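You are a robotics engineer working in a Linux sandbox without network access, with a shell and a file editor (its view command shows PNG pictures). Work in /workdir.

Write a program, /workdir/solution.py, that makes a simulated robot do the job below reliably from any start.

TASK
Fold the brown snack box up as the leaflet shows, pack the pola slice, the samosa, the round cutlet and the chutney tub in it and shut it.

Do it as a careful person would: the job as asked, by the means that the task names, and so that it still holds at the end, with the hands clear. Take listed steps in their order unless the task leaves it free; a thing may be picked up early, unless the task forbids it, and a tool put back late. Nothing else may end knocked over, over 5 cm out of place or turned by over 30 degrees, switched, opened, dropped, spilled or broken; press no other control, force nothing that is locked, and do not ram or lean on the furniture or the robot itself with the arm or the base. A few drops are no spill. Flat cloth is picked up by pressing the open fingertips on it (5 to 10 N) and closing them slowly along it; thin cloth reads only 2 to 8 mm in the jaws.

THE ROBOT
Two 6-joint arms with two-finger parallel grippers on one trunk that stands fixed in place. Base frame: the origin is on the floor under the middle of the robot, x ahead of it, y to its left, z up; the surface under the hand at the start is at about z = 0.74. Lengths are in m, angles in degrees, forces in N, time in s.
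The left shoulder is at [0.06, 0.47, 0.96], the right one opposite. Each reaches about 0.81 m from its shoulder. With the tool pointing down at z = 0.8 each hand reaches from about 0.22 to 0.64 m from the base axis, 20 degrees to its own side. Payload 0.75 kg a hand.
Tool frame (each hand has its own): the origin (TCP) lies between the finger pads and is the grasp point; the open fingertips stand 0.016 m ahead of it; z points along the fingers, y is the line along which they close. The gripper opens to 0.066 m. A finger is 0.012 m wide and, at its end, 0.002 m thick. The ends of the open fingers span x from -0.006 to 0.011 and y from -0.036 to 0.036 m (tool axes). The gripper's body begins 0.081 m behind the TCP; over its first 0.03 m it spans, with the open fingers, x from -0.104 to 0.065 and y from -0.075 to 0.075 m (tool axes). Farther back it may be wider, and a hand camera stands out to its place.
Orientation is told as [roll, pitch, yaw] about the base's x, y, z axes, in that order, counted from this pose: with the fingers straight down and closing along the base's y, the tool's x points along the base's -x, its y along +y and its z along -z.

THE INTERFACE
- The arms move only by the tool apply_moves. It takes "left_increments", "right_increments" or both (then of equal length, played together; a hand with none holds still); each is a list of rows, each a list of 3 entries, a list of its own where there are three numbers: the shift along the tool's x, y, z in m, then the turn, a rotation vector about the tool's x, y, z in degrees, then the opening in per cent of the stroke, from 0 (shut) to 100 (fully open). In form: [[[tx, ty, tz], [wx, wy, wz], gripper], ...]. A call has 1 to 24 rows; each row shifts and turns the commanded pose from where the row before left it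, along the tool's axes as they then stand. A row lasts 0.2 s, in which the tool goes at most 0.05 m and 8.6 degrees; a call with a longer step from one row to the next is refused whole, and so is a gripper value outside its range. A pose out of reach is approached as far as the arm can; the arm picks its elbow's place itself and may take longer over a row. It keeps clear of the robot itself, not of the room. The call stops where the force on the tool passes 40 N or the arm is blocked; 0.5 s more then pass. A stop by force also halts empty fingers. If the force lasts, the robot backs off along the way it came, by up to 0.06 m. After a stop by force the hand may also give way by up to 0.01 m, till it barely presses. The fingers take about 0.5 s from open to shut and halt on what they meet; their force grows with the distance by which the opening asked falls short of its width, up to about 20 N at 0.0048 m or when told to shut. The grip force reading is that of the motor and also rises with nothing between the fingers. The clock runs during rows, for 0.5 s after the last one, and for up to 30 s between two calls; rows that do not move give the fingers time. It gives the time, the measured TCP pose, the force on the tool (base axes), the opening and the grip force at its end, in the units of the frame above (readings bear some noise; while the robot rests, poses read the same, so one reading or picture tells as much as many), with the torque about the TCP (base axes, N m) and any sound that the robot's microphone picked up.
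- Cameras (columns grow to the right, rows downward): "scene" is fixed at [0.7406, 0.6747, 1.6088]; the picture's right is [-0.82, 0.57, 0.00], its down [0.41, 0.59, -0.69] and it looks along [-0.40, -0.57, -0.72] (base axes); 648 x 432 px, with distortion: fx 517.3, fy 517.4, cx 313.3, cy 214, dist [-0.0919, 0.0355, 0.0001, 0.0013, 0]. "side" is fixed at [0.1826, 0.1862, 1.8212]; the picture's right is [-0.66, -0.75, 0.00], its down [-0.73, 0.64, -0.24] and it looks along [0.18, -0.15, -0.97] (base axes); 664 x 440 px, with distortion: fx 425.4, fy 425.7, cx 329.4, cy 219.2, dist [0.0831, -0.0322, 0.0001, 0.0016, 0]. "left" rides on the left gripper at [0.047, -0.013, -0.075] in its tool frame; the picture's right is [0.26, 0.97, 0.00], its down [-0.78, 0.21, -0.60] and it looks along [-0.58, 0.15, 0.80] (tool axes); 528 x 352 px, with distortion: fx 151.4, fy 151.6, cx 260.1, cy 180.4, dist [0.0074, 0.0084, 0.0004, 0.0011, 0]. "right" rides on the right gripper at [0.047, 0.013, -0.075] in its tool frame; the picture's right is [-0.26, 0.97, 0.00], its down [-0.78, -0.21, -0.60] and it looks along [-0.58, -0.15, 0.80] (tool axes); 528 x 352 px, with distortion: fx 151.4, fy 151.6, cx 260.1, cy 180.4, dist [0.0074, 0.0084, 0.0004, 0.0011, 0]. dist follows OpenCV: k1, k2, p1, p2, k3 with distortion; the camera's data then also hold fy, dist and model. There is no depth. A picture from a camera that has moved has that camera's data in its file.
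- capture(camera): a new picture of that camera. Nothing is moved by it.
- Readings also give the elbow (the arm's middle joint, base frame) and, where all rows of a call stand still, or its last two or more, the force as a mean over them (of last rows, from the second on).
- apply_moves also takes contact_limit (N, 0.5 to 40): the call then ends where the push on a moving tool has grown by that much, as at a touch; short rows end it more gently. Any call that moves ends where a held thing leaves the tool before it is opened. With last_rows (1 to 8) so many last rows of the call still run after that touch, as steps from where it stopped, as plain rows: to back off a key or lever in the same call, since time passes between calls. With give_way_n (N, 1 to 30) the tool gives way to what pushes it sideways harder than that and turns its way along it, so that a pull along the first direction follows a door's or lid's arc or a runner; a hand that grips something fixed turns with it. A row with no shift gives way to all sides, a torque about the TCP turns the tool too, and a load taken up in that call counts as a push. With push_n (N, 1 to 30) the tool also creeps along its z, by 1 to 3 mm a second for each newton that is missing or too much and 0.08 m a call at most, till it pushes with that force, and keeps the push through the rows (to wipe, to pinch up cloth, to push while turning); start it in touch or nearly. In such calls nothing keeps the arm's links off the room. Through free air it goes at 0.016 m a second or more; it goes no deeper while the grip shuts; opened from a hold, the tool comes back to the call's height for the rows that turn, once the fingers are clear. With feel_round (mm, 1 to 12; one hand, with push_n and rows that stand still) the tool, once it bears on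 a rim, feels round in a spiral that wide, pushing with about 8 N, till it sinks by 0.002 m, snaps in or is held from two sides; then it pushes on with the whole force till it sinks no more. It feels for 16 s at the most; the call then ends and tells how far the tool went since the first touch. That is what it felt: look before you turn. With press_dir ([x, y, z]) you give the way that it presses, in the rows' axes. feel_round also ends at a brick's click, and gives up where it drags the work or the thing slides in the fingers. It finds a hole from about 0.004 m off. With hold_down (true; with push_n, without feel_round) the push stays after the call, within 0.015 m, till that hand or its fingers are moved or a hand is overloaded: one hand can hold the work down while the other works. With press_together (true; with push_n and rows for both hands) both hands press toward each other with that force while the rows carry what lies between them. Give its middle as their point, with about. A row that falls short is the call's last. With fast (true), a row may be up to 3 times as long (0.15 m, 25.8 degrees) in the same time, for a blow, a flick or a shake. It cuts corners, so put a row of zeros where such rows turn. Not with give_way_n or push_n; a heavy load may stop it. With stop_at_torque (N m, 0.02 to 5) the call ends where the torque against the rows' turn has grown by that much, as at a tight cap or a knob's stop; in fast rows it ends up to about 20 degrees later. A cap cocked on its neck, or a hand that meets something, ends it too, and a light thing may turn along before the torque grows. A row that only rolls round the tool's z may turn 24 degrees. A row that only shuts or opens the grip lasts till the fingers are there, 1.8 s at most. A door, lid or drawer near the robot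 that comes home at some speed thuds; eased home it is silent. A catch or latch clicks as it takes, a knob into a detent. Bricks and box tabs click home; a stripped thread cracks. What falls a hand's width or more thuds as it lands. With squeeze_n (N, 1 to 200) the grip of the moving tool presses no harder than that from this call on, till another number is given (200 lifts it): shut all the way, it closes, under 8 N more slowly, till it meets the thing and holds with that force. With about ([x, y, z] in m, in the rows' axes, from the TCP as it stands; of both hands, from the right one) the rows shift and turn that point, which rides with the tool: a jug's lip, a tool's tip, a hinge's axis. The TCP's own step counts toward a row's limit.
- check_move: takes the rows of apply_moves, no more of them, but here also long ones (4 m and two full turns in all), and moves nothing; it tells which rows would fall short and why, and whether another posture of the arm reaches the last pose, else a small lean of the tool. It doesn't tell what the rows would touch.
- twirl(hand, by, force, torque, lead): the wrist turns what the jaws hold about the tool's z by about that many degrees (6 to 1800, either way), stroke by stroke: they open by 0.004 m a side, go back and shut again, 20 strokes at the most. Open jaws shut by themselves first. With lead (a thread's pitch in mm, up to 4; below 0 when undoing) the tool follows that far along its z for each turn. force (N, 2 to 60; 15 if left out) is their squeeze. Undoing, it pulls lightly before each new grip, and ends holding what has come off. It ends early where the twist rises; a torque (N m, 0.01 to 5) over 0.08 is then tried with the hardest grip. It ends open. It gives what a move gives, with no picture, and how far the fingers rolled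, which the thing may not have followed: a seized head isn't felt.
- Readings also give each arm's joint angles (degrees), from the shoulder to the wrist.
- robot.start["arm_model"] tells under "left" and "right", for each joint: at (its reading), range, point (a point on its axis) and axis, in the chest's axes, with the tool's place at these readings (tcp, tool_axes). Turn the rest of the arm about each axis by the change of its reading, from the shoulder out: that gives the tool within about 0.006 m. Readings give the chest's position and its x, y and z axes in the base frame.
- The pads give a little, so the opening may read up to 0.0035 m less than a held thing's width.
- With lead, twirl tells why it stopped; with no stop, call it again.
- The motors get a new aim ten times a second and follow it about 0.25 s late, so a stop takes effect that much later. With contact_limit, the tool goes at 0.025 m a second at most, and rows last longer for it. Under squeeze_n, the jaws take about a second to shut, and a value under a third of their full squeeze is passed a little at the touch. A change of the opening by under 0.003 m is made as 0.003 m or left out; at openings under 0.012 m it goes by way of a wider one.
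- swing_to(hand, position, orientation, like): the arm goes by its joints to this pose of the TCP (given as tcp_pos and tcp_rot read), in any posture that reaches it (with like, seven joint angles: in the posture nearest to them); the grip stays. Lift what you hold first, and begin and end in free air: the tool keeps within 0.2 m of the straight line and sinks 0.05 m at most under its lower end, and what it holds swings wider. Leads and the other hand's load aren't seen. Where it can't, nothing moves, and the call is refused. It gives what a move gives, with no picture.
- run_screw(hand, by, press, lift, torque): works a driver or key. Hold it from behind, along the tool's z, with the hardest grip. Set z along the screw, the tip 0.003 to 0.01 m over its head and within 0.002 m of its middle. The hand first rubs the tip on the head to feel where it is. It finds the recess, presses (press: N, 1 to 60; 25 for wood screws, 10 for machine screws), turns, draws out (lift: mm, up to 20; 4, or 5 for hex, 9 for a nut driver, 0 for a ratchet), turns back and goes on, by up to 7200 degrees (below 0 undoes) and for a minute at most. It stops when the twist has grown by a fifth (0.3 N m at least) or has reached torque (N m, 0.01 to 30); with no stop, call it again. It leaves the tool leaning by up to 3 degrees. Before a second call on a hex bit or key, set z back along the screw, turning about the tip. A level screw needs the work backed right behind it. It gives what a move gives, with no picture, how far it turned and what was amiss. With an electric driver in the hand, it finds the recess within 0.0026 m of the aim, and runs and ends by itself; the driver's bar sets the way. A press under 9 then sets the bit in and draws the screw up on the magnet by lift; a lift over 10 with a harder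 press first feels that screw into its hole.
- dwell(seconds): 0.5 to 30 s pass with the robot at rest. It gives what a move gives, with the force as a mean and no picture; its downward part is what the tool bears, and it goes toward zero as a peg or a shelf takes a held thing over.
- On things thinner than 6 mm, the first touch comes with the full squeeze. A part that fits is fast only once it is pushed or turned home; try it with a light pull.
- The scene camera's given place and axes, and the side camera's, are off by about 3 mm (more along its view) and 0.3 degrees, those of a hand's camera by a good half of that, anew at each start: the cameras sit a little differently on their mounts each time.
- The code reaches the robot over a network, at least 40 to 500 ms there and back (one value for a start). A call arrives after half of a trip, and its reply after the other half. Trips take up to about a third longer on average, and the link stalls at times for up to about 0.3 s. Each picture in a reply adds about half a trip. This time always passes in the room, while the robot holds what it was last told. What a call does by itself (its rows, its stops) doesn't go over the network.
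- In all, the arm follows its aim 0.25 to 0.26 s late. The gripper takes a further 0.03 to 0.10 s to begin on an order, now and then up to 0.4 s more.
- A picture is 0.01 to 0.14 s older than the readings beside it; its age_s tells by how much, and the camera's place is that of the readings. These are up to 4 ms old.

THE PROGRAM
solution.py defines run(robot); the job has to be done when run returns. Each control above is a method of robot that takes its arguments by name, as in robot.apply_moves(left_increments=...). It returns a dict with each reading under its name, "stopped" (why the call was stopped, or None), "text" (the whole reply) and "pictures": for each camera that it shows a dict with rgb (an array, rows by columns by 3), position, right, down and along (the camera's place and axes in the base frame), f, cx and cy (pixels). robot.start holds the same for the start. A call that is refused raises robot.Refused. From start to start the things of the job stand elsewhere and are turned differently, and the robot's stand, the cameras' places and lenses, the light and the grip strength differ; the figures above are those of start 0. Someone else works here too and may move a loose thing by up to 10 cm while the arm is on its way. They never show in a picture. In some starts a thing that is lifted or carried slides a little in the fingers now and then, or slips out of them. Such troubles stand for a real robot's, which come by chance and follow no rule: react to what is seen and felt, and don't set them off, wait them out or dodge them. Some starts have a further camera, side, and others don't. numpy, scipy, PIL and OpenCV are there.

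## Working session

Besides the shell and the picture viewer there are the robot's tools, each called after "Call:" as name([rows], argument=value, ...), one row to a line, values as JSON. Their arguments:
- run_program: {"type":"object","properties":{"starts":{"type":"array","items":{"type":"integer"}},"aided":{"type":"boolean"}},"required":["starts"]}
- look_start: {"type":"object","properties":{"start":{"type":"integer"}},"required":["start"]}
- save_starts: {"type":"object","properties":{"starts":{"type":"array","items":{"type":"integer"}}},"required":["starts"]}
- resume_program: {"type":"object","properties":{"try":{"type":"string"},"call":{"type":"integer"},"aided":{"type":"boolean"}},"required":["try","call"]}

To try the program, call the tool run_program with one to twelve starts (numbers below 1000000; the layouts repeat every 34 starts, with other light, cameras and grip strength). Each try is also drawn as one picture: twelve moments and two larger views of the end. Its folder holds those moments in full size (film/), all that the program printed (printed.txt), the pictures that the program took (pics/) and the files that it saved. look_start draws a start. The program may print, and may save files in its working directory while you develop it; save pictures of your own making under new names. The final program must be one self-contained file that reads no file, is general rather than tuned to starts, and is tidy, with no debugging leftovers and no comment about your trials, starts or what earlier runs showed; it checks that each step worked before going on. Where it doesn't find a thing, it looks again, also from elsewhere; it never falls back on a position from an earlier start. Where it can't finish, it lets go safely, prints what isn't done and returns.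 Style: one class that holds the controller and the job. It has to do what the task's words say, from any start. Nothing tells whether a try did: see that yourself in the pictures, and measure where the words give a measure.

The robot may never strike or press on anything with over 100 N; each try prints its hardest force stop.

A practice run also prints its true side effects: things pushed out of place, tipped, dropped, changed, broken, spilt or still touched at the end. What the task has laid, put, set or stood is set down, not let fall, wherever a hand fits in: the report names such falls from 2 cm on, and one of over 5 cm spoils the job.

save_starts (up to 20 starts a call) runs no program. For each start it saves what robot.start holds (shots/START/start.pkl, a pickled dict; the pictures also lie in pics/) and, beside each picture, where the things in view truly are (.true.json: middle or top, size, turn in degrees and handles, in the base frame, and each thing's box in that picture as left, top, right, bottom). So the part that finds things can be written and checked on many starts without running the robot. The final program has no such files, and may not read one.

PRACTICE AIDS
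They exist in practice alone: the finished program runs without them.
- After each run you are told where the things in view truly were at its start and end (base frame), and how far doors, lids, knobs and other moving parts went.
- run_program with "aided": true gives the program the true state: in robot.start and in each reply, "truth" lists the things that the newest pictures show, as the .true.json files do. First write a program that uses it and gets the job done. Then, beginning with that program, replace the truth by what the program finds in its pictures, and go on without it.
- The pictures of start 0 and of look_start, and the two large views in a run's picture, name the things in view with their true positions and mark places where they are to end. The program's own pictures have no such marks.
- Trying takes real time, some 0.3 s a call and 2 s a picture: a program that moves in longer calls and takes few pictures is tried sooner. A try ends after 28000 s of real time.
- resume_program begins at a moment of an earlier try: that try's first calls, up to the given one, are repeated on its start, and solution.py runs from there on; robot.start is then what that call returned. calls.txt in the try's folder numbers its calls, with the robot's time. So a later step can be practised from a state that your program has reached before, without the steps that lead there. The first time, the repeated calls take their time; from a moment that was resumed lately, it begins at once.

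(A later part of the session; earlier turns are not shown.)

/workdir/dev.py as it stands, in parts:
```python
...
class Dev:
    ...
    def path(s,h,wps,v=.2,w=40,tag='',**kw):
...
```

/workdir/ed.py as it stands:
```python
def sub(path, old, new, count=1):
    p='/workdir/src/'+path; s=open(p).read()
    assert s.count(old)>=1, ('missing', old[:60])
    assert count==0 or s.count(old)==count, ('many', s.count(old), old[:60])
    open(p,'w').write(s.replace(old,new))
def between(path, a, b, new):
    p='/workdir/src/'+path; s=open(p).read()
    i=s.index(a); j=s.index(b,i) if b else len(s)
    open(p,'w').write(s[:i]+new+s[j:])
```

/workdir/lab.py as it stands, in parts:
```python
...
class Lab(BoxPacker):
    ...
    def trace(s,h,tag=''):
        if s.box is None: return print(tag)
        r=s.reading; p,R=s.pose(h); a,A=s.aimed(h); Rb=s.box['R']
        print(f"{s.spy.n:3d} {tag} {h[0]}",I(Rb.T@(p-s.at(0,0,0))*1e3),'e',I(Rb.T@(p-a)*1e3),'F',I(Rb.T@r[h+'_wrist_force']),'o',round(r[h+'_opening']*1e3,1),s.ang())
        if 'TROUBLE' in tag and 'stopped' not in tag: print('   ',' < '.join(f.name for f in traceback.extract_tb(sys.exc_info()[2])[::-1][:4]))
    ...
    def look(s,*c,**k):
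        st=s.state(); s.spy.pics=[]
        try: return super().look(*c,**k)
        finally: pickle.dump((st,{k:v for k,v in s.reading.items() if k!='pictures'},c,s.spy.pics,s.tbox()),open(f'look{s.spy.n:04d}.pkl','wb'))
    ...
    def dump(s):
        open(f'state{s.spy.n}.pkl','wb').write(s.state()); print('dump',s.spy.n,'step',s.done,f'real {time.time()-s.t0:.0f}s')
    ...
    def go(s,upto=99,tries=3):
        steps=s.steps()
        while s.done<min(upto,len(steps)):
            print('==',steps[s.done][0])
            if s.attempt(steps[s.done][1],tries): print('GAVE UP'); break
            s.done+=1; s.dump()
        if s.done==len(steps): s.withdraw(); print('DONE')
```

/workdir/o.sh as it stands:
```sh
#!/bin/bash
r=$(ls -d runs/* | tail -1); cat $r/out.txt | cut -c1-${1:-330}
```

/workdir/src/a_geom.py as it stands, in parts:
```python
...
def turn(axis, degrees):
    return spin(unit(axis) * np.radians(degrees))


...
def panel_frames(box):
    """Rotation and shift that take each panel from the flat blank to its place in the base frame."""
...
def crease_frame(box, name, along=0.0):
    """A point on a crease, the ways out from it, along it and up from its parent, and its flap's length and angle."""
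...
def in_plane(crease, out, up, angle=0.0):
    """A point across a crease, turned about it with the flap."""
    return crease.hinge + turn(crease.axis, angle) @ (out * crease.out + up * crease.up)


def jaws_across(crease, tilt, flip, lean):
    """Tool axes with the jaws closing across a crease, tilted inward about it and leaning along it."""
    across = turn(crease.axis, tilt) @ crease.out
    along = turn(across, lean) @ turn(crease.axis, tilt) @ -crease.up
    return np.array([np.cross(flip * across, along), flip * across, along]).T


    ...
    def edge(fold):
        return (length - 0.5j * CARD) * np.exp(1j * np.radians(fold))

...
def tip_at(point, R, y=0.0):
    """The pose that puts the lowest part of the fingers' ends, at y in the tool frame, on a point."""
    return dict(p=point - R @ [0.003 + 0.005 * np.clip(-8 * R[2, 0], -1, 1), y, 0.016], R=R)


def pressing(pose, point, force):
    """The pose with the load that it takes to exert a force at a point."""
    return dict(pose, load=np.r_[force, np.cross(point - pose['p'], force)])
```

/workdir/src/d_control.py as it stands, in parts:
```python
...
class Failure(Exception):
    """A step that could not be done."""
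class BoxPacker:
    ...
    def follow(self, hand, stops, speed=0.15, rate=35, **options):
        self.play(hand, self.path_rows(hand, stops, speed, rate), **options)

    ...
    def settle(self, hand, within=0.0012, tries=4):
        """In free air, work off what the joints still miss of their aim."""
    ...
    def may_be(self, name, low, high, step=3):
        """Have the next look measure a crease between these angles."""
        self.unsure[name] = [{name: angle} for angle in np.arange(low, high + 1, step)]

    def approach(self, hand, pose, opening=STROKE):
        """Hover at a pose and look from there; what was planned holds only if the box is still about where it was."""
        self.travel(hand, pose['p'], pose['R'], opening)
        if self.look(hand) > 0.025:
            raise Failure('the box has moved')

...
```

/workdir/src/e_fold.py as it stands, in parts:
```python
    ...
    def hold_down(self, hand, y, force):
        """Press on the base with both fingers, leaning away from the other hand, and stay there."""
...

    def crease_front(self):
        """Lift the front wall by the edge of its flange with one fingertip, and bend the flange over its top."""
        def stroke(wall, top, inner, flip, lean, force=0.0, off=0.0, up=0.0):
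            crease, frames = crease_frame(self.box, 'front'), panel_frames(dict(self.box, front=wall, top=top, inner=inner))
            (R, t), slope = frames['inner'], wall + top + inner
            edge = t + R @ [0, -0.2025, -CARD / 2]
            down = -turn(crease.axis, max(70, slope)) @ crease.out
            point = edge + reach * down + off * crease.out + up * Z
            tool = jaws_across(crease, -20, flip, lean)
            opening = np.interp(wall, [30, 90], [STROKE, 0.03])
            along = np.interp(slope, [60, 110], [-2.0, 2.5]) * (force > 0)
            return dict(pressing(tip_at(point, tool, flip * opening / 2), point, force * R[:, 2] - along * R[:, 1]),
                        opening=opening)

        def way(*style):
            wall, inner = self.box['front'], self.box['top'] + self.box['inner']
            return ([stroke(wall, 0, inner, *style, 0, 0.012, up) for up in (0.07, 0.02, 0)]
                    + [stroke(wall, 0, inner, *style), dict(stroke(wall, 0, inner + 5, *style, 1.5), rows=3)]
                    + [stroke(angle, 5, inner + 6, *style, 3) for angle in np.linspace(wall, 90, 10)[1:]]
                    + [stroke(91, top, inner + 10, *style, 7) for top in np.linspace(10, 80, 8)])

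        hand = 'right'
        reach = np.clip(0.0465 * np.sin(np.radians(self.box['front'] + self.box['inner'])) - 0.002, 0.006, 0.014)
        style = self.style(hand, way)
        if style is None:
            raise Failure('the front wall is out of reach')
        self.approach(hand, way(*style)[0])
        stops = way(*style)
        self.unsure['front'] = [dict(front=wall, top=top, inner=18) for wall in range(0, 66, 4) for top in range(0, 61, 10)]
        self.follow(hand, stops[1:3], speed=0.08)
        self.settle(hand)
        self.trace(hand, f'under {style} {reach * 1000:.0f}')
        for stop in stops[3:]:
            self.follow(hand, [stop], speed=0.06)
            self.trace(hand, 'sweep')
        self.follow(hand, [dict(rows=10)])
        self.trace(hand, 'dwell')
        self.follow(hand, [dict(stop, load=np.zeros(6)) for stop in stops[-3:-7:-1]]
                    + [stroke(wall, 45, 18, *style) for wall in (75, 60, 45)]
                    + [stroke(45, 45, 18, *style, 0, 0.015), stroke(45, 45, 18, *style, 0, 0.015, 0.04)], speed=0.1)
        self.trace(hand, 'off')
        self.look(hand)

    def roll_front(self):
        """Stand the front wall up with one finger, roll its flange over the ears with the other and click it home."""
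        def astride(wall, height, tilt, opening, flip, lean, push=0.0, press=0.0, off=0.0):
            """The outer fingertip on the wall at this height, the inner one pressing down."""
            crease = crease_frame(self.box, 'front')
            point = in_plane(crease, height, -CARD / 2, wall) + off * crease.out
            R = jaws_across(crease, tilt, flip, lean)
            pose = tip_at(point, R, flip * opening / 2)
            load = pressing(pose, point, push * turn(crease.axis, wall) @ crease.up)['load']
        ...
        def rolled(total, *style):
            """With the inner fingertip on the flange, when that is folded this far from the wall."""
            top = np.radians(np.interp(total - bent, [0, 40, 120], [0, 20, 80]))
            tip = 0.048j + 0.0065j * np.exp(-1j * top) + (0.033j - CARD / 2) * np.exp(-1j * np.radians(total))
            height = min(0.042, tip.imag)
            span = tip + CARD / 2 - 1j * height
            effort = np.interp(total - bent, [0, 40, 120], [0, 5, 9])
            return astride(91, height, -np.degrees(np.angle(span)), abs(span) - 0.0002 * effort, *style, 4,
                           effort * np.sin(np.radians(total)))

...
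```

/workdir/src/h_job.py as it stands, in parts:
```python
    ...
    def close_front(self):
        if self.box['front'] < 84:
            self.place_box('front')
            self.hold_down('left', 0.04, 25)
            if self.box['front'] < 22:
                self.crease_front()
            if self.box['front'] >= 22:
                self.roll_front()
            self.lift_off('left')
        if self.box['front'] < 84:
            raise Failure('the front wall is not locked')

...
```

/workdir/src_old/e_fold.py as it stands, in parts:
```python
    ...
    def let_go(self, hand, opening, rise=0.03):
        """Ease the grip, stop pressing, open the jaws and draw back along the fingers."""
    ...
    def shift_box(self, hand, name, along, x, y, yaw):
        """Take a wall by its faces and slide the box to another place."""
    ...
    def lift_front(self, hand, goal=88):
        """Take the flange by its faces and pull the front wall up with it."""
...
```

Call:
resume_program(try="runs/081_start17", call=266, aided=true)

```text
start 17: the program ran to its end; ended at 530 s after 29 calls; force stops 0; side effects: snack box is still touched; picture: runs/082_start17/film.png
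truly, at the start (base frame, m): brown snack box middle [0.393, 0.122, 0.741], turned 32.0 degrees; pola slice middle [0.539, -0.193, 0.761], turned -101.0 degrees; brown snack box inside top [0.392, 0.124, 0.743], turned 32.0 degrees; samosa middle [0.458, -0.177, 0.759], turned -101.0 degrees; round cutlet middle [0.375, -0.16, 0.759], turned 79.0 degrees; chutney tub middle [0.294, -0.144, 0.761], turned -101.0 degrees; small white board middle [0.416, -0.169, 0.745], turned -101.0 degrees; brown snack box left front ear middle [0.358, -0.05, 0.741], turned to -0.0 degrees (shut 90.0, open 0.0); brown snack box left side middle [0.291, 0.058, 0.741], turned to 0.0 degrees (shut 90.0, open 0.0); brown snack box back wall middle [0.327, 0.229, 0.741], turned to -0.0 degrees (shut 90.0, open 0.0); brown snack box left back ear middle [0.225, 0.165, 0.741], turned to 0.0 degrees (shut 90.0, open 0.0); brown snack box inner wall middle [0.488, -0.031, 0.741], turned to 0.0 degrees (shut 90.0, open 0.0); brown snack box wall top middle [0.474, -0.008, 0.741], turned to -0.0 degrees (shut 90.0, open 0.0); brown snack box front wall middle [0.46, 0.015, 0.741], turned to -0.0 degrees (shut 90.0, open 0.0); brown snack box right side middle [0.496, 0.186, 0.741], turned to 0.0 degrees (shut 90.0, open 0.0); brown snack box right back ear middle [0.429, 0.292, 0.741], turned to 0.0 degrees (shut 90.0, open 0.0)
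truly, at the end (base frame, m): brown snack box middle [0.374, 0.14, 0.741], turned 0.0 degrees; pola slice middle [0.539, -0.193, 0.761], turned -101.0 degrees; brown snack box inside top [0.374, 0.142, 0.743], turned 0.0 degrees; samosa middle [0.458, -0.177, 0.759], turned -101.0 degrees; round cutlet middle [0.375, -0.16, 0.759], turned 79.0 degrees; chutney tub middle [0.294, -0.144, 0.761], turned -101.0 degrees; brown snack box back wall middle [0.374, 0.266, 0.741], turned to 0.1 degrees (shut 90.0, open 0.0); brown snack box right back ear middle [0.448, 0.238, 0.77], turned to 90.6 degrees (shut 90.0, open 0.0); brown snack box left back ear middle [0.301, 0.238, 0.769], turned to 90.7 degrees (shut 90.0, open 0.0); brown snack box inner wall middle [0.374, -0.027, 0.784], turned to 15.6 degrees (shut 90.0, open 0.0); brown snack box right side middle [0.474, 0.14, 0.765], turned to 80.4 degrees (shut 90.0, open 0.0); brown snack box left side middle [0.274, 0.14, 0.765], turned to 82.1 degrees (shut 90.0, open 0.0); brown snack box wall top middle [0.374, -0.007, 0.766], turned to 0.0 degrees (shut 90.0, open 0.0); brown snack box front wall middle [0.374, 0.017, 0.753], turned to 28.6 degrees (shut 90.0, open 0.0); brown snack box right front ear middle [0.446, 0.041, 0.77], turned to 87.7 degrees (shut 90.0, open 0.0); brown snack box left front ear middle [0.303, 0.041, 0.769], turned to 87.6 degrees (shut 90.0, open 0.0)
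truly, parts that move: brown snack box left front ear turns from 90 (shut) to 0 (open) degrees: -0 at the start, -0 to 87.8 on the way, 87.6 at the end; brown snack box left side turns from 90 (shut) to 0 (open) degrees: 0 at the start, 0 to 88.6 on the way, 82.1 at the end; brown snack box back wall turns from 90 (shut) to 0 (open) degrees: -0 at the start, -0.1 to 0.1 on the way, 0.1 at the end; brown snack box left back ear turns from 90 (shut) to 0 (open) degrees: 0 at the start, 0 to 91 on the way, 90.7 at the end; brown snack box inner wall turns from 90 (shut) to 0 (open) degrees: 0 at the start, -0.4 to 39 on the way, 15.6 at the end; brown snack box wall top turns from 90 (shut) to 0 (open) degrees: -0 at the start, -0.7 to 9.7 on the way, 0 at the end; brown snack box front wall turns from 90 (shut) to 0 (open) degrees: -0 at the start, -0.2 to 66.3 on the way, 28.6 at the end; brown snack box right side turns from 90 (shut) to 0 (open) degrees: 0 at the start, 0 to 80.6 on the way, 80.4 at the end
```

```bash
cd /workdir; ./o.sh 150 | head -60; tail -3 runs/082*/printed.txt
```

```text
268 FIT 93 0.73 d -1,0 -0.1 
273 under (-1, 0) 9 r 3,-184,30 e 0,1,1 F 0,-1,-3 o 65.9 
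274 sweep r 5,-174,31 e 2,-1,2 F -3,-4,2 o 65.9 
275 sweep r 5,-173,34 e 2,-1,1 F 0,-3,-3 o 65.9 top=1 inner=17
276 sweep r 5,-165,58 e 2,1,3 F 1,-3,-3 o 65.9 front=8 top=6 inner=25
277 sweep r 3,-157,71 e 0,2,1 F 3,-3,-4 o 65.9 front=15 top=9 inner=28
278 sweep r 3,-146,86 e 0,2,1 F 0,-3,-3 o 65.9 front=25
279 sweep r 2,-137,97 e -1,1,1 F -4,-7,0 o 60.3 front=34 top=10 inner=30
280 sweep r 2,-126,105 e -1,2,1 F -3,-7,0 o 54.6 front=45 inner=29
281 sweep r 1,-114,113 e -2,2,3 F -3,-7,-1 o 47.7 front=56 top=9
282 sweep r 0,-100,118 e -3,3,5 F -4,-8,0 o 42.1 front=66 inner=28
283 sweep r -5,-83,119 e -8,8,6 F -5,-7,0 o 36.1 front=29 top=0 inner=16
284 sweep r -6,-69,118 e -9,9,7 F -4,-7,0 o 30.1 
285 sweep r -18,-55,112 e -21,15,4 F -4,-8,0 o 30.1 
286 sweep r -17,-52,104 e -20,13,0 F -5,-8,-1 o 30.1 
287 sweep r -14,-48,97 e -17,10,-1 F -6,-9,0 o 30.1 
288 sweep r -14,-47,87 e -17,8,-5 F -4,-8,0 o 30.1 
289 sweep r -12,-46,78 e -15,5,-7 F -4,-7,0 o 30.1 
290 sweep r -10,-45,69 e -13,4,-8 F -4,-8,0 o 30.1 
291 sweep r -10,-45,62 e -13,3,-8 F -3,-5,1 o 30.1 
292 sweep r -6,-49,52 e -9,-1,-11 F 1,1,1 o 30.1 
293 dwell r -6,-50,50 e -9,-1,-13 F -1,-1,1 o 30.1 
294 off r 4,-120,143 e 1,-1,0 F 0,0,-2 o 57.1 
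295 FIT 104 0.80 d -1,1 -0.0 front=28/29
dump 295 step 4 real 24s
```

```bash
cd /workdir; cat > /tmp/e.py <<'EOF'
from ed import *
sub('e_fold.py',"point = edge + reach * down + off","point = edge + np.interp(wall, [30, 75], [reach, 0.024]) * down + off")
sub('e_fold.py',"along = np.interp(slope, [60, 110], [-2.0, 2.5]) * (force > 0)","along = np.interp(slope, [110, 135], [-2.0, 2.5]) * (force > 0)")
sub('e_fold.py',"[stroke(angle, 5, inner + 6, *style, 3) for","[stroke(angle, 9, inner + 12, *style, 3) for")
sub('e_fold.py',"[stroke(91, top, inner + 10, *style, 7) for top in np.linspace(10, 80, 8)]","[stroke(91, top, inner + 12, *style, 9) for top in np.linspace(15, 75, 7)]")
EOF
python3 /tmp/e.py
```

```text
(no output)
```

Call:
resume_program(try="runs/081_start17", call=266, aided=true)

```text
start 17: the program ran to its end; ended at 529 s after 27 calls; force stops 0; side effects: snack box is still touched; picture: runs/083_start17/film.png
truly, at the start (base frame, m): brown snack box middle [0.393, 0.122, 0.741], turned 32.0 degrees; pola slice middle [0.539, -0.193, 0.761], turned -101.0 degrees; brown snack box inside top [0.392, 0.124, 0.743], turned 32.0 degrees; samosa middle [0.458, -0.177, 0.759], turned -101.0 degrees; round cutlet middle [0.375, -0.16, 0.759], turned 79.0 degrees; chutney tub middle [0.294, -0.144, 0.761], turned -101.0 degrees; small white board middle [0.416, -0.169, 0.745], turned -101.0 degrees; brown snack box left front ear middle [0.358, -0.05, 0.741], turned to -0.0 degrees (shut 90.0, open 0.0); brown snack box left side middle [0.291, 0.058, 0.741], turned to 0.0 degrees (shut 90.0, open 0.0); brown snack box back wall middle [0.327, 0.229, 0.741], turned to -0.0 degrees (shut 90.0, open 0.0); brown snack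 box left back ear middle [0.225, 0.165, 0.741], turned to 0.0 degrees (shut 90.0, open 0.0); brown snack box inner wall middle [0.488, -0.031, 0.741], turned to 0.0 degrees (shut 90.0, open 0.0); brown snack box wall top middle [0.474, -0.008, 0.741], turned to -0.0 degrees (shut 90.0, open 0.0); brown snack box front wall middle [0.46, 0.015, 0.741], turned to -0.0 degrees (shut 90.0, open 0.0); brown snack box right side middle [0.496, 0.186, 0.741], turned to 0.0 degrees (shut 90.0, open 0.0); brown snack box right back ear middle [0.429, 0.292, 0.741], turned to 0.0 degrees (shut 90.0, open 0.0)
truly, at the end (base frame, m): brown snack box middle [0.374, 0.14, 0.741], turned 0.0 degrees; pola slice middle [0.539, -0.193, 0.761], turned -101.0 degrees; brown snack box inside top [0.374, 0.142, 0.743], turned 0.0 degrees; samosa middle [0.458, -0.177, 0.759], turned -101.0 degrees; round cutlet middle [0.375, -0.16, 0.759], turned 79.0 degrees; chutney tub middle [0.294, -0.144, 0.761], turned -101.0 degrees; brown snack box inner wall middle [0.374, 0.011, 0.81], turned to 19.7 degrees (shut 90.0, open 0.0); brown snack box back wall middle [0.374, 0.266, 0.741], turned to 0.1 degrees (shut 90.0, open 0.0); brown snack box right back ear middle [0.448, 0.238, 0.77], turned to 90.6 degrees (shut 90.0, open 0.0); brown snack box left back ear middle [0.299, 0.238, 0.77], turned to 90.7 degrees (shut 90.0, open 0.0); brown snack box wall top middle [0.374, 0.009, 0.784], turned to 22.1 degrees (shut 90.0, open 0.0); brown snack box right side middle [0.475, 0.14, 0.765], turned to 79.0 degrees (shut 90.0, open 0.0); brown snack box left side middle [0.273, 0.14, 0.765], turned to 79.2 degrees (shut 90.0, open 0.0); brown snack box front wall middle [0.374, 0.024,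 0.761], turned to 53.8 degrees (shut 90.0, open 0.0); brown snack box right front ear middle [0.446, 0.041, 0.771], turned to 88.0 degrees (shut 90.0, open 0.0); brown snack box left front ear middle [0.302, 0.041, 0.771], turned to 87.9 degrees (shut 90.0, open 0.0)
truly, parts that move: brown snack box left front ear turns from 90 (shut) to 0 (open) degrees: -0 at the start, -0 to 122.2 on the way, 87.9 at the end; brown snack box left side turns from 90 (shut) to 0 (open) degrees: 0 at the start, 0 to 82.1 on the way, 79.2 at the end; brown snack box back wall turns from 90 (shut) to 0 (open) degrees: -0 at the start, -0 to 0.1 on the way, 0.1 at the end; brown snack box left back ear turns from 90 (shut) to 0 (open) degrees: 0 at the start, 0 to 90.8 on the way, 90.7 at the end; brown snack box inner wall turns from 90 (shut) to 0 (open) degrees: 0 at the start, 0 to 38.4 on the way, 19.7 at the end; brown snack box wall top turns from 90 (shut) to 0 (open) degrees: -0 at the start, -0.7 to 43.7 on the way, 22.1 at the end; brown snack box front wall turns from 90 (shut) to 0 (open) degrees: -0 at the start, -0 to 95.1 on the way, 53.8 at the end; brown snack box right side turns from 90 (shut) to 0 (open) degrees: 0 at the start, 0 to 80.5 on the way, 79 at the end
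```

```bash
cd /workdir; ./o.sh 150 | tail -n +7 | head -60; tail -3 runs/083*/printed.txt
```

```text
277 sweep r 2,-140,89 e -1,1,0 F -1,-8,0 o 65.9 front=28
278 sweep r 3,-131,96 e 0,-1,1 F -3,-9,2 o 60.3 front=36 inner=32
279 sweep r 3,-121,99 e 0,-1,0 F -4,-9,3 o 54.7 front=46
280 sweep r 3,-112,100 e 0,-1,0 F -3,-9,3 o 48.2 front=56
281 sweep r 3,-102,99 e 0,-2,0 F -4,-8,3 o 42.3 front=67 inner=29
282 sweep r 2,-92,97 e -1,-2,0 F -4,-8,2 o 36.5 front=79 top=7 inner=26
283 sweep r 2,-81,96 e -1,0,0 F -3,-9,1 o 30.7 front=90 inner=24 nfe=91 ffe=91
284 sweep r 0,-74,94 e -3,3,0 F -3,-10,2 o 30.9 front=93 top=11 inner=30 nfe=108 ffe=105
285 sweep r 0,-69,91 e -3,3,0 F -2,-10,4 o 30.9 front=94 top=14 inner=35 ns=81 nfe=120 ffe=114
286 sweep r 0,-66,87 e -3,3,0 F -3,-10,5 o 30.7 front=95 top=20 inner=37 ns=79 fs=80 nfe=122 ffe=123
287 sweep r 0,-63,84 e -3,3,1 F -2,-8,7 o 30.4 top=27 inner=38
288 sweep r 0,-61,77 e -3,4,-1 F -3,-7,6 o 30.2 top=41 nfe=119 ffe=122
289 sweep r 0,-60,77 e -3,3,4 F -4,-7,13 o 30.5 ffe=124
290 sweep r -1,-60,77 e -4,3,8 F -2,-7,18 o 30.1 fs=79 nfe=120
291 dwell r 0,-60,76 e -3,3,8 F -4,-7,17 o 30.1 top=44 nfe=121
292 off r 4,-122,136 e 1,-1,-2 F 0,0,-3 o 56.8 front=54 top=22 inner=20 nfe=88 ffe=88
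293 FIT 103 0.80 d -2,-2 0.1 front=56/54 top=20/22 inner=18/20
dump 293 step 4 real 20s
```

```bash
cd /workdir; cat > /tmp/e.py <<'EOF'
from ed import *
between('e_fold.py','    def crease_front(self):','    def roll_front(self):','''    def crease_front(self):
        """Lift the front wall by the edge of its flange with one fingertip, and bend the flange over its top."""
        def stroke(wall, top, inner, flip, lean, force=0.0, skew=0.0, off=0.0, up=0.0):
            """The outer fingertip on the flange, pushing with a force that is skewed from its normal toward its edge."""
            crease, slope = crease_frame(self.box, 'front'), wall + top + inner
            R, t = panel_frames(dict(self.box, front=wall, top=top, inner=inner))['inner']
            down = -turn(crease.axis, max(70, slope)) @ crease.out
            point = (t + R @ [0, -0.2025, -CARD / 2] + np.interp(wall, [30, 75], [reach, 0.024]) * down
                     + off * crease.out + up * Z)
            opening = np.interp(wall, [30, 85], [STROKE, 0.03])
            return dict(pressing(tip_at(point, jaws_across(crease, -20, flip, lean), flip * opening / 2), point,
                                 force * turn(crease.axis, -skew) @ R[:, 2]), opening=opening)

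        def way(*style):
            wall, inner = self.box['front'], self.box['top'] + self.box['inner']
            return ([stroke(wall, 0, inner, *style, off=0.012, up=up) for up in (0.07, 0.02, 0)]
                    + [stroke(wall, 0, inner, *style), dict(stroke(wall, 0, inner + 5, *style, 2, -40), rows=3)]
                    + [stroke(angle, 9, inner + 12, *style, 3.5, -30) for angle in np.linspace(wall, 89, 10)[1:]]
                    + [stroke(wall, top, 37, *style, force, skew) for wall, top, force, skew in (
                        (91, 12, 8, 10), (91, 22, 9, 0), (89, 32, 10, -10), (87, 42, 10, -10), (86, 52, 10, 0),
                        (86, 62, 10, 5), (86, 72, 11, 15))])

        hand = 'right'
        reach = np.clip(0.0465 * np.sin(np.radians(self.box['front'] + self.box['inner'])) - 0.002, 0.006, 0.014)
        style = self.style(hand, way)
        if style is None:
            raise Failure('the front wall is out of reach')
        self.approach(hand, way(*style)[0])
        stops = way(*style)
        self.unsure['front'] = [dict(front=wall, top=top, inner=20) for wall in range(0, 66, 4) for top in range(0, 61, 10)]
        self.follow(hand, stops[1:3], speed=0.08)
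        self.settle(hand)
        self.trace(hand, f'under {style} {reach * 1000:.0f}')
        self.follow(hand, stops[3:13], speed=0.06)
        for stop in stops[13:]:
            self.follow(hand, [dict(stop, rows=2)], speed=0.06)
            self.trace(hand, 'sweep')
        self.follow(hand, [dict(rows=10)])
        self.trace(hand, 'dwell')
        self.follow(hand, [stroke(86, 55, 28, *style, 4), stroke(78, 45, 22, *style), stroke(62, 42, 20, *style),
                           stroke(48, 40, 20, *style), stroke(48, 40, 20, *style, off=0.012),
                           stroke(48, 40, 20, *style, off=0.012, up=0.04)], speed=0.1)
        self.trace(hand, 'off')
        self.look(hand)

''')
sub('e_fold.py',"top = np.radians(np.interp(total - bent, [0, 40, 120], [0, 20, 80]))","top = np.radians(np.interp(total, [bent, 115, 180], [bent - 20, 72, 80]))")
EOF
python3 /tmp/e.py && cat > solution.py <<'EOF'
import sys; sys.path.insert(0,'/workdir')
from lab import *
def run(robot):
    s=Lab(robot,'081_start17',266)
    s.crease_front(); s.dump(); s.roll_front(); s.dump()
EOF
```

```text
(no output)
```

Call:
resume_program(try="runs/081_start17", call=266, aided=true)

```text
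start 17: the program crashed; ended at 523 s after 18 calls; force stops 0; side effects: snack box is still touched; picture: runs/084_start17/film.png
truly, at the start (base frame, m): brown snack box middle [0.393, 0.122, 0.741], turned 32.0 degrees; pola slice middle [0.539, -0.193, 0.761], turned -101.0 degrees; brown snack box inside top [0.392, 0.124, 0.743], turned 32.0 degrees; samosa middle [0.458, -0.177, 0.759], turned -101.0 degrees; round cutlet middle [0.375, -0.16, 0.759], turned 79.0 degrees; chutney tub middle [0.294, -0.144, 0.761], turned -101.0 degrees; small white board middle [0.416, -0.169, 0.745], turned -101.0 degrees; brown snack box left front ear middle [0.358, -0.05, 0.741], turned to -0.0 degrees (shut 90.0, open 0.0); brown snack box left side middle [0.291, 0.058, 0.741], turned to 0.0 degrees (shut 90.0, open 0.0); brown snack box back wall middle [0.327, 0.229, 0.741], turned to -0.0 degrees (shut 90.0, open 0.0); brown snack box left back ear middle [0.225, 0.165, 0.741], turned to 0.0 degrees (shut 90.0, open 0.0); brown snack box inner wall middle [0.488, -0.031, 0.741], turned to 0.0 degrees (shut 90.0, open 0.0); brown snack box wall top middle [0.474, -0.008, 0.741], turned to -0.0 degrees (shut 90.0, open 0.0); brown snack box front wall middle [0.46, 0.015, 0.741], turned to -0.0 degrees (shut 90.0, open 0.0); brown snack box right side middle [0.496, 0.186, 0.741], turned to 0.0 degrees (shut 90.0, open 0.0); brown snack box right back ear middle [0.429, 0.292, 0.741], turned to 0.0 degrees (shut 90.0, open 0.0)
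truly, at the end (base frame, m): brown snack box middle [0.374, 0.14, 0.741], turned 0.0 degrees; pola slice middle [0.539, -0.193, 0.761], turned -101.0 degrees; brown snack box inside top [0.374, 0.142, 0.743], turned 0.0 degrees; samosa middle [0.458, -0.177, 0.759], turned -101.0 degrees; round cutlet middle [0.375, -0.16, 0.759], turned 79.0 degrees; chutney tub middle [0.294, -0.144, 0.761], turned -101.0 degrees; brown snack box inner wall middle [0.374, 0.013, 0.808], turned to 37.9 degrees (shut 90.0, open 0.0); brown snack box back wall middle [0.374, 0.266, 0.741], turned to 0.1 degrees (shut 90.0, open 0.0); brown snack box right back ear middle [0.447, 0.238, 0.769], turned to 90.6 degrees (shut 90.0, open 0.0); brown snack box left back ear middle [0.301, 0.238, 0.769], turned to 90.7 degrees (shut 90.0, open 0.0); brown snack box wall top middle [0.374, 0.007, 0.782], turned to 18.2 degrees (shut 90.0, open 0.0); brown snack box right side middle [0.474, 0.14, 0.765], turned to 80.7 degrees (shut 90.0, open 0.0); brown snack box left side middle [0.274, 0.14, 0.765], turned to 82.1 degrees (shut 90.0, open 0.0); brown snack box front wall middle [0.374, 0.023, 0.76], turned to 51.3 degrees (shut 90.0, open 0.0); brown snack box right front ear middle [0.445, 0.041, 0.77], turned to 88.0 degrees (shut 90.0, open 0.0); brown snack box left front ear middle [0.303, 0.041, 0.769], turned to 87.9 degrees (shut 90.0, open 0.0)
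truly, parts that move: brown snack box left front ear turns from 90 (shut) to 0 (open) degrees: -0 at the start, -0 to 113.9 on the way, 87.9 at the end; brown snack box left side turns from 90 (shut) to 0 (open) degrees: 0 at the start, 0 to 82.7 on the way, 82.1 at the end; brown snack box back wall turns from 90 (shut) to 0 (open) degrees: -0 at the start, -0 to 0.1 on the way, 0.1 at the end; brown snack box left back ear turns from 90 (shut) to 0 (open) degrees: 0 at the start, 0 to 90.8 on the way, 90.7 at the end; brown snack box inner wall turns from 90 (shut) to 0 (open) degrees: 0 at the start, 0 to 75.8 on the way, 37.9 at the end; brown snack box wall top turns from 90 (shut) to 0 (open) degrees: -0 at the start, -0.7 to 41 on the way, 18.2 at the end; brown snack box front wall turns from 90 (shut) to 0 (open) degrees: -0 at the start, -0 to 93.1 on the way, 51.3 at the end; brown snack box right side turns from 90 (shut) to 0 (open) degrees: 0 at the start, 0 to 82.7 on the way, 80.7 at the end
Traceback (most recent call last):
  File "solution.py", line 5, in run
    s.crease_front(); s.dump(); s.roll_front(); s.dump()
                                ~~~~~~~~~~~~^^
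  File "ALL", line 1408, in roll_front
lab.Failure: the front wall is out of reach
```

```bash
cd /workdir; ./o.sh 150 | tail -n +3 | head -60; tail -3 runs/084*/printed.txt
```

```text
274 sweep r 4,-85,94 e 1,-3,-1 F -4,-8,2 o 30.0 front=88 top=7 inner=25 nfe=89 ffe=89
275 sweep r 4,-75,91 e 1,0,-1 F -4,-11,3 o 30.2 front=93 top=12 inner=31 nfe=111 ffe=107
276 sweep r 4,-72,88 e 1,-1,0 F -2,-9,7 o 30.0 top=15 inner=37 nfe=114 ffe=108
277 sweep r 4,-69,85 e 1,1,0 F -1,-4,9 o 29.5 top=23 inner=39
278 sweep r 3,-68,82 e 0,2,1 F 2,3,10 o 29.3 top=30 inner=40 nfe=108 ffe=104
279 sweep r 3,-68,78 e 0,1,1 F -3,-4,10 o 29.3 front=91 top=38 inner=44 nfe=95 ffe=96
280 sweep r 3,-67,74 e 0,1,2 F -3,-4,11 o 29.4 top=41 inner=52
281 sweep r 3,-68,72 e 0,1,4 F 1,0,15 o 29.5 top=37 inner=64 fs=82
282 dwell r 3,-68,68 e 0,0,0 F 1,1,13 o 29.4 inner=76 fs=83 nfe=94 ffe=94
283 off r 3,-119,137 e 0,-1,-2 F -1,0,-3 o 54.0 front=51 top=18 inner=38 fs=81 nfe=88 ffe=88
284 FIT 99 0.77 d -2,-1 0.1 front=49/51 top=39/18! inner=19/38!
dump 284 step 4 real 15s
                                ~~~~~~~~~~~~^^
  File "ALL", line 1408, in roll_front
lab.Failure: the front wall is out of reach
```

```bash
cd /workdir; cat > /tmp/e.py <<'EOF'
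from ed import *
sub('e_fold.py',"np.interp(wall, [30, 75], [reach, 0.024]) * down","np.interp(wall, [30, 82], [reach, 0.035]) * down")
sub('e_fold.py',"""[stroke(wall, top, 37, *style, force, skew) for wall, top, force, skew in (
                        (91, 12, 8, 10), (91, 22, 9, 0), (89, 32, 10, -10), (87, 42, 10, -10), (86, 52, 10, 0),
                        (86, 62, 10, 5), (86, 72, 11, 15))])""","""[stroke(wall, top, 30, *style, force, skew) for wall, top, force, skew in (
                        (91, 12, 12, 0), (91, 22, 18, -5), (89, 32, 20, -15), (87, 42, 21, -15), (85, 52, 21, -10),
                        (84, 62, 21, 0), (84, 72, 22, 10))])""")
sub('e_fold.py',"opening = np.interp(wall, [30, 85], [STROKE, 0.03])","opening = np.interp(wall, [30, 85], [STROKE, 0.04])")
EOF
python3 /tmp/e.py && cat > solution.py <<'EOF'
import sys; sys.path.insert(0,'/workdir')
from lab import *
def run(robot):
    s=Lab(robot,'081_start17',266)
    s.crease_front(); s.dump()
EOF
```

```text
(no output)
```

Call:
resume_program(try="runs/081_start17", call=266, aided=true)

```text
start 17: the program ran to its end; ended at 524 s after 21 calls; force stops 0; side effects: snack box is still touched; picture: runs/085_start17/film.png
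truly, at the start (base frame, m): brown snack box middle [0.393, 0.122, 0.741], turned 32.0 degrees; pola slice middle [0.539, -0.193, 0.761], turned -101.0 degrees; brown snack box inside top [0.392, 0.124, 0.743], turned 32.0 degrees; samosa middle [0.458, -0.177, 0.759], turned -101.0 degrees; round cutlet middle [0.375, -0.16, 0.759], turned 79.0 degrees; chutney tub middle [0.294, -0.144, 0.761], turned -101.0 degrees; small white board middle [0.416, -0.169, 0.745], turned -101.0 degrees; brown snack box left front ear middle [0.358, -0.05, 0.741], turned to -0.0 degrees (shut 90.0, open 0.0); brown snack box left side middle [0.291, 0.058, 0.741], turned to 0.0 degrees (shut 90.0, open 0.0); brown snack box back wall middle [0.327, 0.229, 0.741], turned to -0.0 degrees (shut 90.0, open 0.0); brown snack box left back ear middle [0.225, 0.165, 0.741], turned to 0.0 degrees (shut 90.0, open 0.0); brown snack box inner wall middle [0.488, -0.031, 0.741], turned to 0.0 degrees (shut 90.0, open 0.0); brown snack box wall top middle [0.474, -0.008, 0.741], turned to -0.0 degrees (shut 90.0, open 0.0); brown snack box front wall middle [0.46, 0.015, 0.741], turned to -0.0 degrees (shut 90.0, open 0.0); brown snack box right side middle [0.496, 0.186, 0.741], turned to 0.0 degrees (shut 90.0, open 0.0); brown snack box right back ear middle [0.429, 0.292, 0.741], turned to 0.0 degrees (shut 90.0, open 0.0)
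truly, at the end (base frame, m): brown snack box middle [0.374, 0.14, 0.741], turned 0.0 degrees; pola slice middle [0.539, -0.193, 0.761], turned -101.0 degrees; brown snack box inside top [0.374, 0.142, 0.743], turned 0.0 degrees; samosa middle [0.458, -0.177, 0.759], turned -101.0 degrees; round cutlet middle [0.375, -0.16, 0.759], turned 79.0 degrees; chutney tub middle [0.294, -0.144, 0.761], turned -101.0 degrees; brown snack box inner wall middle [0.374, 0.005, 0.812], turned to 16.8 degrees (shut 90.0, open 0.0); brown snack box back wall middle [0.374, 0.266, 0.741], turned to 0.1 degrees (shut 90.0, open 0.0); brown snack box wall top middle [0.374, 0.012, 0.786], turned to 1.5 degrees (shut 90.0, open 0.0); brown snack box right back ear middle [0.454, 0.238, 0.774], turned to 90.6 degrees (shut 90.0, open 0.0); brown snack box left back ear middle [0.293, 0.238, 0.774], turned to 90.7 degrees (shut 90.0, open 0.0); brown snack box front wall middle [0.374, 0.026, 0.762], turned to 59.1 degrees (shut 90.0, open 0.0); brown snack box right side middle [0.48, 0.14, 0.764], turned to 67.4 degrees (shut 90.0, open 0.0); brown snack box left side middle [0.268, 0.14, 0.764], turned to 66.8 degrees (shut 90.0, open 0.0); brown snack box right front ear middle [0.453, 0.041, 0.775], turned to 88.0 degrees (shut 90.0, open 0.0); brown snack box left front ear middle [0.295, 0.041, 0.775], turned to 87.9 degrees (shut 90.0, open 0.0)
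truly, parts that move: brown snack box left front ear turns from 90 (shut) to 0 (open) degrees: -0 at the start, -0 to 143.7 on the way, 87.9 at the end; brown snack box left side turns from 90 (shut) to 0 (open) degrees: 0 at the start, 0 to 82.1 on the way, 66.8 at the end; brown snack box back wall turns from 90 (shut) to 0 (open) degrees: -0 at the start, -0 to 0.1 on the way, 0.1 at the end; brown snack box left back ear turns from 90 (shut) to 0 (open) degrees: 0 at the start, 0 to 90.8 on the way, 90.7 at the end; brown snack box inner wall turns from 90 (shut) to 0 (open) degrees: 0 at the start, 0 to 31 on the way, 16.8 at the end; brown snack box wall top turns from 90 (shut) to 0 (open) degrees: -0 at the start, -0.7 to 13.7 on the way, 1.5 at the end; brown snack box front wall turns from 90 (shut) to 0 (open) degrees: -0 at the start, -0 to 104.8 on the way, 59.1 at the end; brown snack box right side turns from 90 (shut) to 0 (open) degrees: 0 at the start, 0 to 80.5 on the way, 67.4 at the end
```

```bash
cd /workdir; ./o.sh 150 | tail -n +3 | head -60; tail -3 runs/085*/printed.txt
```

```text
275 sweep r 4,-85,86 e 1,-2,-2 F -4,-8,2 o 40.2 front=90 top=5 inner=21 nfe=90 ffe=90
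276 sweep r 3,-80,85 e 0,0,-2 F 0,-12,6 o 40.5 front=94 top=9 inner=23 nfe=118 ffe=111
277 sweep r 3,-75,84 e 0,2,-2 F 3,-9,11 o 40.0 front=97 top=12 inner=27 ns=76 fs=79 nfe=128 ffe=140
278 sweep r 3,-73,83 e 0,3,-1 F 2,-4,18 o 39.3 front=99 inner=29 ns=73 fs=77 nfe=131 ffe=144
279 sweep r 2,-74,81 e -1,2,-1 F 3,0,18 o 39.5 front=100 top=14 inner=31 ns=72 fs=76 nfe=132
280 sweep r 2,-74,80 e -1,3,0 F 4,4,22 o 39.9 ns=71 fs=74 ffe=142
281 sweep r 2,-74,80 e -1,3,3 F -1,-5,21 o 39.9 front=101 inner=30 fs=73 nfe=134
282 sweep r 2,-72,80 e -1,4,5 F -2,-4,22 o 39.9 front=103 inner=27 fs=72 nfe=142 ffe=148
283 dwell r 2,-71,79 e -1,5,5 F 1,0,21 o 39.9 front=105 top=11 ns=67 fs=68 nfe=144 ffe=147
284 off r 3,-118,134 e 0,-1,-2 F 0,0,-3 o 57.4 front=59 top=2 inner=17 nfe=88 ffe=88
287 BADFIT 264 0.64 d 4,-1 1.3 front=27/59! top=60/2! inner=21/17 ns=83/67! fs=80/67!
dump 287 step 4 real 27s
```

```bash
cd /workdir; cat > /tmp/e.py <<'EOF'
from ed import *
sub('e_fold.py',"np.interp(wall, [30, 82], [reach, 0.035]) * down","np.interp(wall, [30, 72], [reach, 0.024]) * down")
sub('e_fold.py',"""[stroke(wall, top, 30, *style, force, skew) for wall, top, force, skew in (
                        (91, 12, 12, 0), (91, 22, 18, -5), (89, 32, 20, -15), (87, 42, 21, -15), (85, 52, 21, -10),
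                        (84, 62, 21, 0), (84, 72, 22, 10))])""","""[stroke(wall, top, 37, *style, force, skew) for wall, top, force, skew in (
                        (90, 12, 8, 5), (89, 22, 10, -5), (86, 32, 11, -15), (82, 42, 11, -15), (79, 52, 11, -10),
                        (76, 62, 11, -5), (74, 72, 11, 0), (72, 80, 11, 5))])""")
sub('e_fold.py',"self.follow(hand, [dict(stop, rows=2)], speed=0.06)","self.follow(hand, [dict(stop, rows=5)], speed=0.06)")
EOF
python3 /tmp/e.py
```

```text
(no output)
```

Call:
resume_program(try="runs/081_start17", call=266, aided=true)

```text
start 17: the program ran to its end; ended at 531 s after 22 calls; force stops 0; side effects: snack box is still touched; picture: runs/086_start17/film.png
truly, at the start (base frame, m): brown snack box middle [0.393, 0.122, 0.741], turned 32.0 degrees; pola slice middle [0.539, -0.193, 0.761], turned -101.0 degrees; brown snack box inside top [0.392, 0.124, 0.743], turned 32.0 degrees; samosa middle [0.458, -0.177, 0.759], turned -101.0 degrees; round cutlet middle [0.375, -0.16, 0.759], turned 79.0 degrees; chutney tub middle [0.294, -0.144, 0.761], turned -101.0 degrees; small white board middle [0.416, -0.169, 0.745], turned -101.0 degrees; brown snack box left front ear middle [0.358, -0.05, 0.741], turned to -0.0 degrees (shut 90.0, open 0.0); brown snack box left side middle [0.291, 0.058, 0.741], turned to 0.0 degrees (shut 90.0, open 0.0); brown snack box back wall middle [0.327, 0.229, 0.741], turned to -0.0 degrees (shut 90.0, open 0.0); brown snack box left back ear middle [0.225, 0.165, 0.741], turned to 0.0 degrees (shut 90.0, open 0.0); brown snack box inner wall middle [0.488, -0.031, 0.741], turned to 0.0 degrees (shut 90.0, open 0.0); brown snack box wall top middle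 [0.474, -0.008, 0.741], turned to -0.0 degrees (shut 90.0, open 0.0); brown snack box front wall middle [0.46, 0.015, 0.741], turned to -0.0 degrees (shut 90.0, open 0.0); brown snack box right side middle [0.496, 0.186, 0.741], turned to 0.0 degrees (shut 90.0, open 0.0); brown snack box right back ear middle [0.429, 0.292, 0.741], turned to 0.0 degrees (shut 90.0, open 0.0)
truly, at the end (base frame, m): brown snack box middle [0.374, 0.14, 0.741], turned 0.0 degrees; pola slice middle [0.539, -0.193, 0.761], turned -101.0 degrees; brown snack box inside top [0.374, 0.142, 0.743], turned 0.0 degrees; samosa middle [0.458, -0.177, 0.759], turned -101.0 degrees; round cutlet middle [0.375, -0.16, 0.759], turned 79.0 degrees; chutney tub middle [0.294, -0.144, 0.761], turned -101.0 degrees; brown snack box inner wall middle [0.374, 0.014, 0.806], turned to 57.3 degrees (shut 90.0, open 0.0); brown snack box back wall middle [0.374, 0.266, 0.741], turned to 0.1 degrees (shut 90.0, open 0.0); brown snack box right back ear middle [0.447, 0.238, 0.769], turned to 90.6 degrees (shut 90.0, open 0.0); brown snack box left back ear middle [0.301, 0.238, 0.769], turned to 90.7 degrees (shut 90.0, open 0.0); brown snack box right side middle [0.474, 0.14, 0.765], turned to 80.7 degrees (shut 90.0, open 0.0); brown snack box left side middle [0.274, 0.14, 0.765], turned to 82.1 degrees (shut 90.0, open 0.0); brown snack box front wall middle [0.374, 0.023, 0.76], turned to 50.7 degrees (shut 90.0, open 0.0); brown snack box right front ear middle [0.445, 0.041, 0.77], turned to 87.7 degrees (shut 90.0, open 0.0); brown snack box left front ear middle [0.303, 0.041, 0.769], turned to 87.9 degrees (shut 90.0, open 0.0); brown snack box lid middle [0.374, 0.386, 0.742], turned to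 -0.1 degrees (shut 90.0, open 0.0)
truly, parts that move: brown snack box left front ear turns from 90 (shut) to 0 (open) degrees: -0 at the start, -0 to 108.9 on the way, 87.9 at the end; brown snack box left side turns from 90 (shut) to 0 (open) degrees: 0 at the start, 0 to 83.9 on the way, 82.1 at the end; brown snack box back wall turns from 90 (shut) to 0 (open) degrees: -0 at the start, -0 to 0.1 on the way, 0.1 at the end; brown snack box left back ear turns from 90 (shut) to 0 (open) degrees: 0 at the start, 0 to 90.8 on the way, 90.7 at the end; brown snack box inner wall turns from 90 (shut) to 0 (open) degrees: 0 at the start, 0 to 100.6 on the way, 57.3 at the end; brown snack box wall top turns from 90 (shut) to 0 (open) degrees: -0 at the start, -0.7 to 16.8 on the way, 5.6 at the end; brown snack box front wall turns from 90 (shut) to 0 (open) degrees: -0 at the start, -0 to 92.7 on the way, 50.7 at the end; brown snack box right side turns from 90 (shut) to 0 (open) degrees: 0 at the start, 0 to 83.9 on the way, 80.7 at the end
```

```bash
cd /workdir; ./o.sh 150 | tail -n +3 | head -60; tail -3 runs/086*/printed.txt
```

```text
275 sweep r 3,-79,97 e 0,-2,0 F -5,-8,2 o 39.9 front=89 top=7 inner=25 nfe=89 ffe=89
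276 sweep r 3,-70,94 e 0,0,1 F -2,-10,4 o 40.0 front=92 top=11 inner=30 nfe=108 ffe=104
277 sweep r 3,-67,91 e 0,1,0 F -2,-8,8 o 39.8 top=14 inner=37 nfe=109 ffe=106
278 sweep r 3,-66,88 e 0,3,0 F 1,-3,10 o 39.1 front=91 top=17 inner=48 nfe=95 ffe=94
279 sweep r 3,-71,81 e 0,-1,-4 F 3,5,6 o 41.6 front=83 inner=73 nfe=88 ffe=88
280 sweep r 3,-71,77 e 0,-1,-5 F 1,0,10 o 41.4 front=82 inner=86
281 sweep r 3,-71,76 e 0,0,-3 F 2,7,12 o 43.7 inner=91 fs=82
282 sweep r 3,-70,75 e 0,1,1 F 0,4,12 o 43.7 top=16 inner=94
283 sweep r 3,-70,74 e 0,2,3 F 1,7,13 o 45.6 front=83 inner=99 ns=83 fs=84
284 dwell r 2,-69,73 e -1,3,2 F 2,6,12 o 45.5 inner=101
285 off r 3,-116,139 e 0,0,0 F 0,-1,-3 o 57.4 front=51 top=6 inner=57 ns=82 fs=81
288 FIT 309 0.80 d -2,0 0.1 front=46/51! top=49/6! inner=19/57!
dump 288 step 4 real 29s
```

```bash
cd /workdir; cat > /tmp/e.py <<'EOF'
from ed import *
between('e_fold.py','    def crease_front(self):','    def roll_front(self):','''    def lift_front(self):
        """Lift the front wall by the edge of its flange with one fingertip."""
        def stroke(wall, flip, lean, force=0.0, off=0.0, up=0.0):
            crease, inner = crease_frame(self.box, 'front'), self.box['inner'] + 3.4 * force
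            R, t = panel_frames(dict(self.box, front=wall, top=2.5 * force, inner=inner))['inner']
            down = -turn(crease.axis, max(70, wall + 2.5 * force + inner)) @ crease.out
            point = (t + R @ [0, -0.2025, -CARD / 2] + np.interp(wall, [30, 72], [reach, 0.022]) * down
                     + off * crease.out + up * Z)
            return dict(pressing(tip_at(point, jaws_across(crease, -20, flip, lean), flip * STROKE / 2), point,
                                 force * turn(crease.axis, 30) @ R[:, 2]), opening=STROKE)

        def way(*style):
            wall = self.box['front']
            return ([stroke(wall, *style, 0, 0.012, up) for up in (0.07, 0.02, 0)]
                    + [stroke(wall, *style), dict(stroke(wall, *style, 1.5), rows=3)]
                    + [stroke(angle, *style, 3.5) for angle in np.linspace(wall, 88, 10)[1:]])

        hand = 'right'
        reach = np.clip(0.0465 * np.sin(np.radians(self.box['front'] + self.box['inner'])) - 0.002, 0.006, 0.014)
        style = self.style(hand, way)
        if style is None:
            raise Failure('the front wall is out of reach')
        self.approach(hand, way(*style)[0])
        stops = way(*style)
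        self.may_be('front', 0, 60, 2)
        self.follow(hand, stops[1:3], speed=0.08)
        self.settle(hand)
        self.trace(hand, f'under {style} {reach * 1000:.0f}')
        self.follow(hand, stops[3:] + [dict(rows=10)], speed=0.06)
        self.trace(hand, 'lifted')
        self.follow(hand, [stroke(70, *style, 1.5), stroke(50, *style), stroke(50, *style, 0, 0.012),
                           stroke(50, *style, 0, 0.012, 0.04)], speed=0.1)
        self.trace(hand, 'off')
        self.look(hand)

    def crease_top(self, depth=0.003, last=(15, 103)):
        """Clamp the flange together with the narrow top of the front wall, and bend the crease below that."""
        def grip(wall, slope, flip, lean, out=0.0, opening=CARD, effort=0.0):
            crease = crease_frame(self.box, 'front')
            hinge, way = in_plane(crease, 0.048, 0, wall), turn(crease.axis, slope) @ crease.out
            pose = tip_at(hinge + out * way, jaws_across(crease, slope - 90, flip, lean), flip * min(opening - CARD, 0.04) / 2)
            bend = effort * 0.27
            force = (np.clip(0.007 * (wall - start), -0.25, 0.25) - bend) / 0.048 * turn(crease.axis, wall) @ crease.up
            return dict(pose, load=pressing(pose, hinge, force)['load'] + np.r_[0, 0, 0, bend * crease.axis], opening=opening)

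        hand, start = 'right', self.box['front']
        slope = start + self.box['inner']
        style = self.style(hand, lambda *style: [grip(start, slope, *style, 0.065), grip(start, slope, *style),
                                                 grip(*last, *style)])
        if style is None:
            raise Failure('the front wall is out of reach')
        self.approach(hand, grip(start, slope, *style, 0.065, STROKE))
        self.follow(hand, [grip(start, slope, *style, -depth, STROKE)], speed=0.08)
        self.settle(hand)
        self.trace(hand, f'around {style}')
        self.follow(hand, [grip(start, slope, *style, -depth, opening) for opening in np.linspace(0.043, CARD, 7)]
                    + [dict(opening=0, rows=3)], squeeze_n=200)
        self.trace(hand, 'clamp')
        for part in np.array_split(np.linspace(0, 1, 13)[1:], 6):
            self.follow(hand, [dict(grip(start + t * t * (last[0] - start), slope + t * (last[1] - slope), *style,
                                         -depth * (1 - t), CARD, min(1, 5 * t)), opening=0) for t in part], speed=0.05)
            self.trace(hand, f'lower {part[-1]:.2f}')
        self.follow(hand, [dict(rows=12)])
        self.trace(hand, 'dwell')
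        self.follow(hand, [dict(grip(40, 100, *style), opening=0)], speed=0.05)
        self.let_go(hand, STROKE, 0.065)
        self.trace(hand, 'off')

''')
sub('h_job.py',"self.crease_front()","self.lift_front()")
EOF
python3 /tmp/e.py && cat > solution.py <<'EOF'
import sys; sys.path.insert(0,'/workdir')
from lab import *
def run(robot):
    s=Lab(robot,'079_start17',237); s.go(4,1)
    s.shift_box(np.array([.37,.115,.7415])); s.hold_down('left',.04,25); s.dump()
    s.lift_front(); s.dump(); s.crease_top()
EOF
```

```text
(no output)
```

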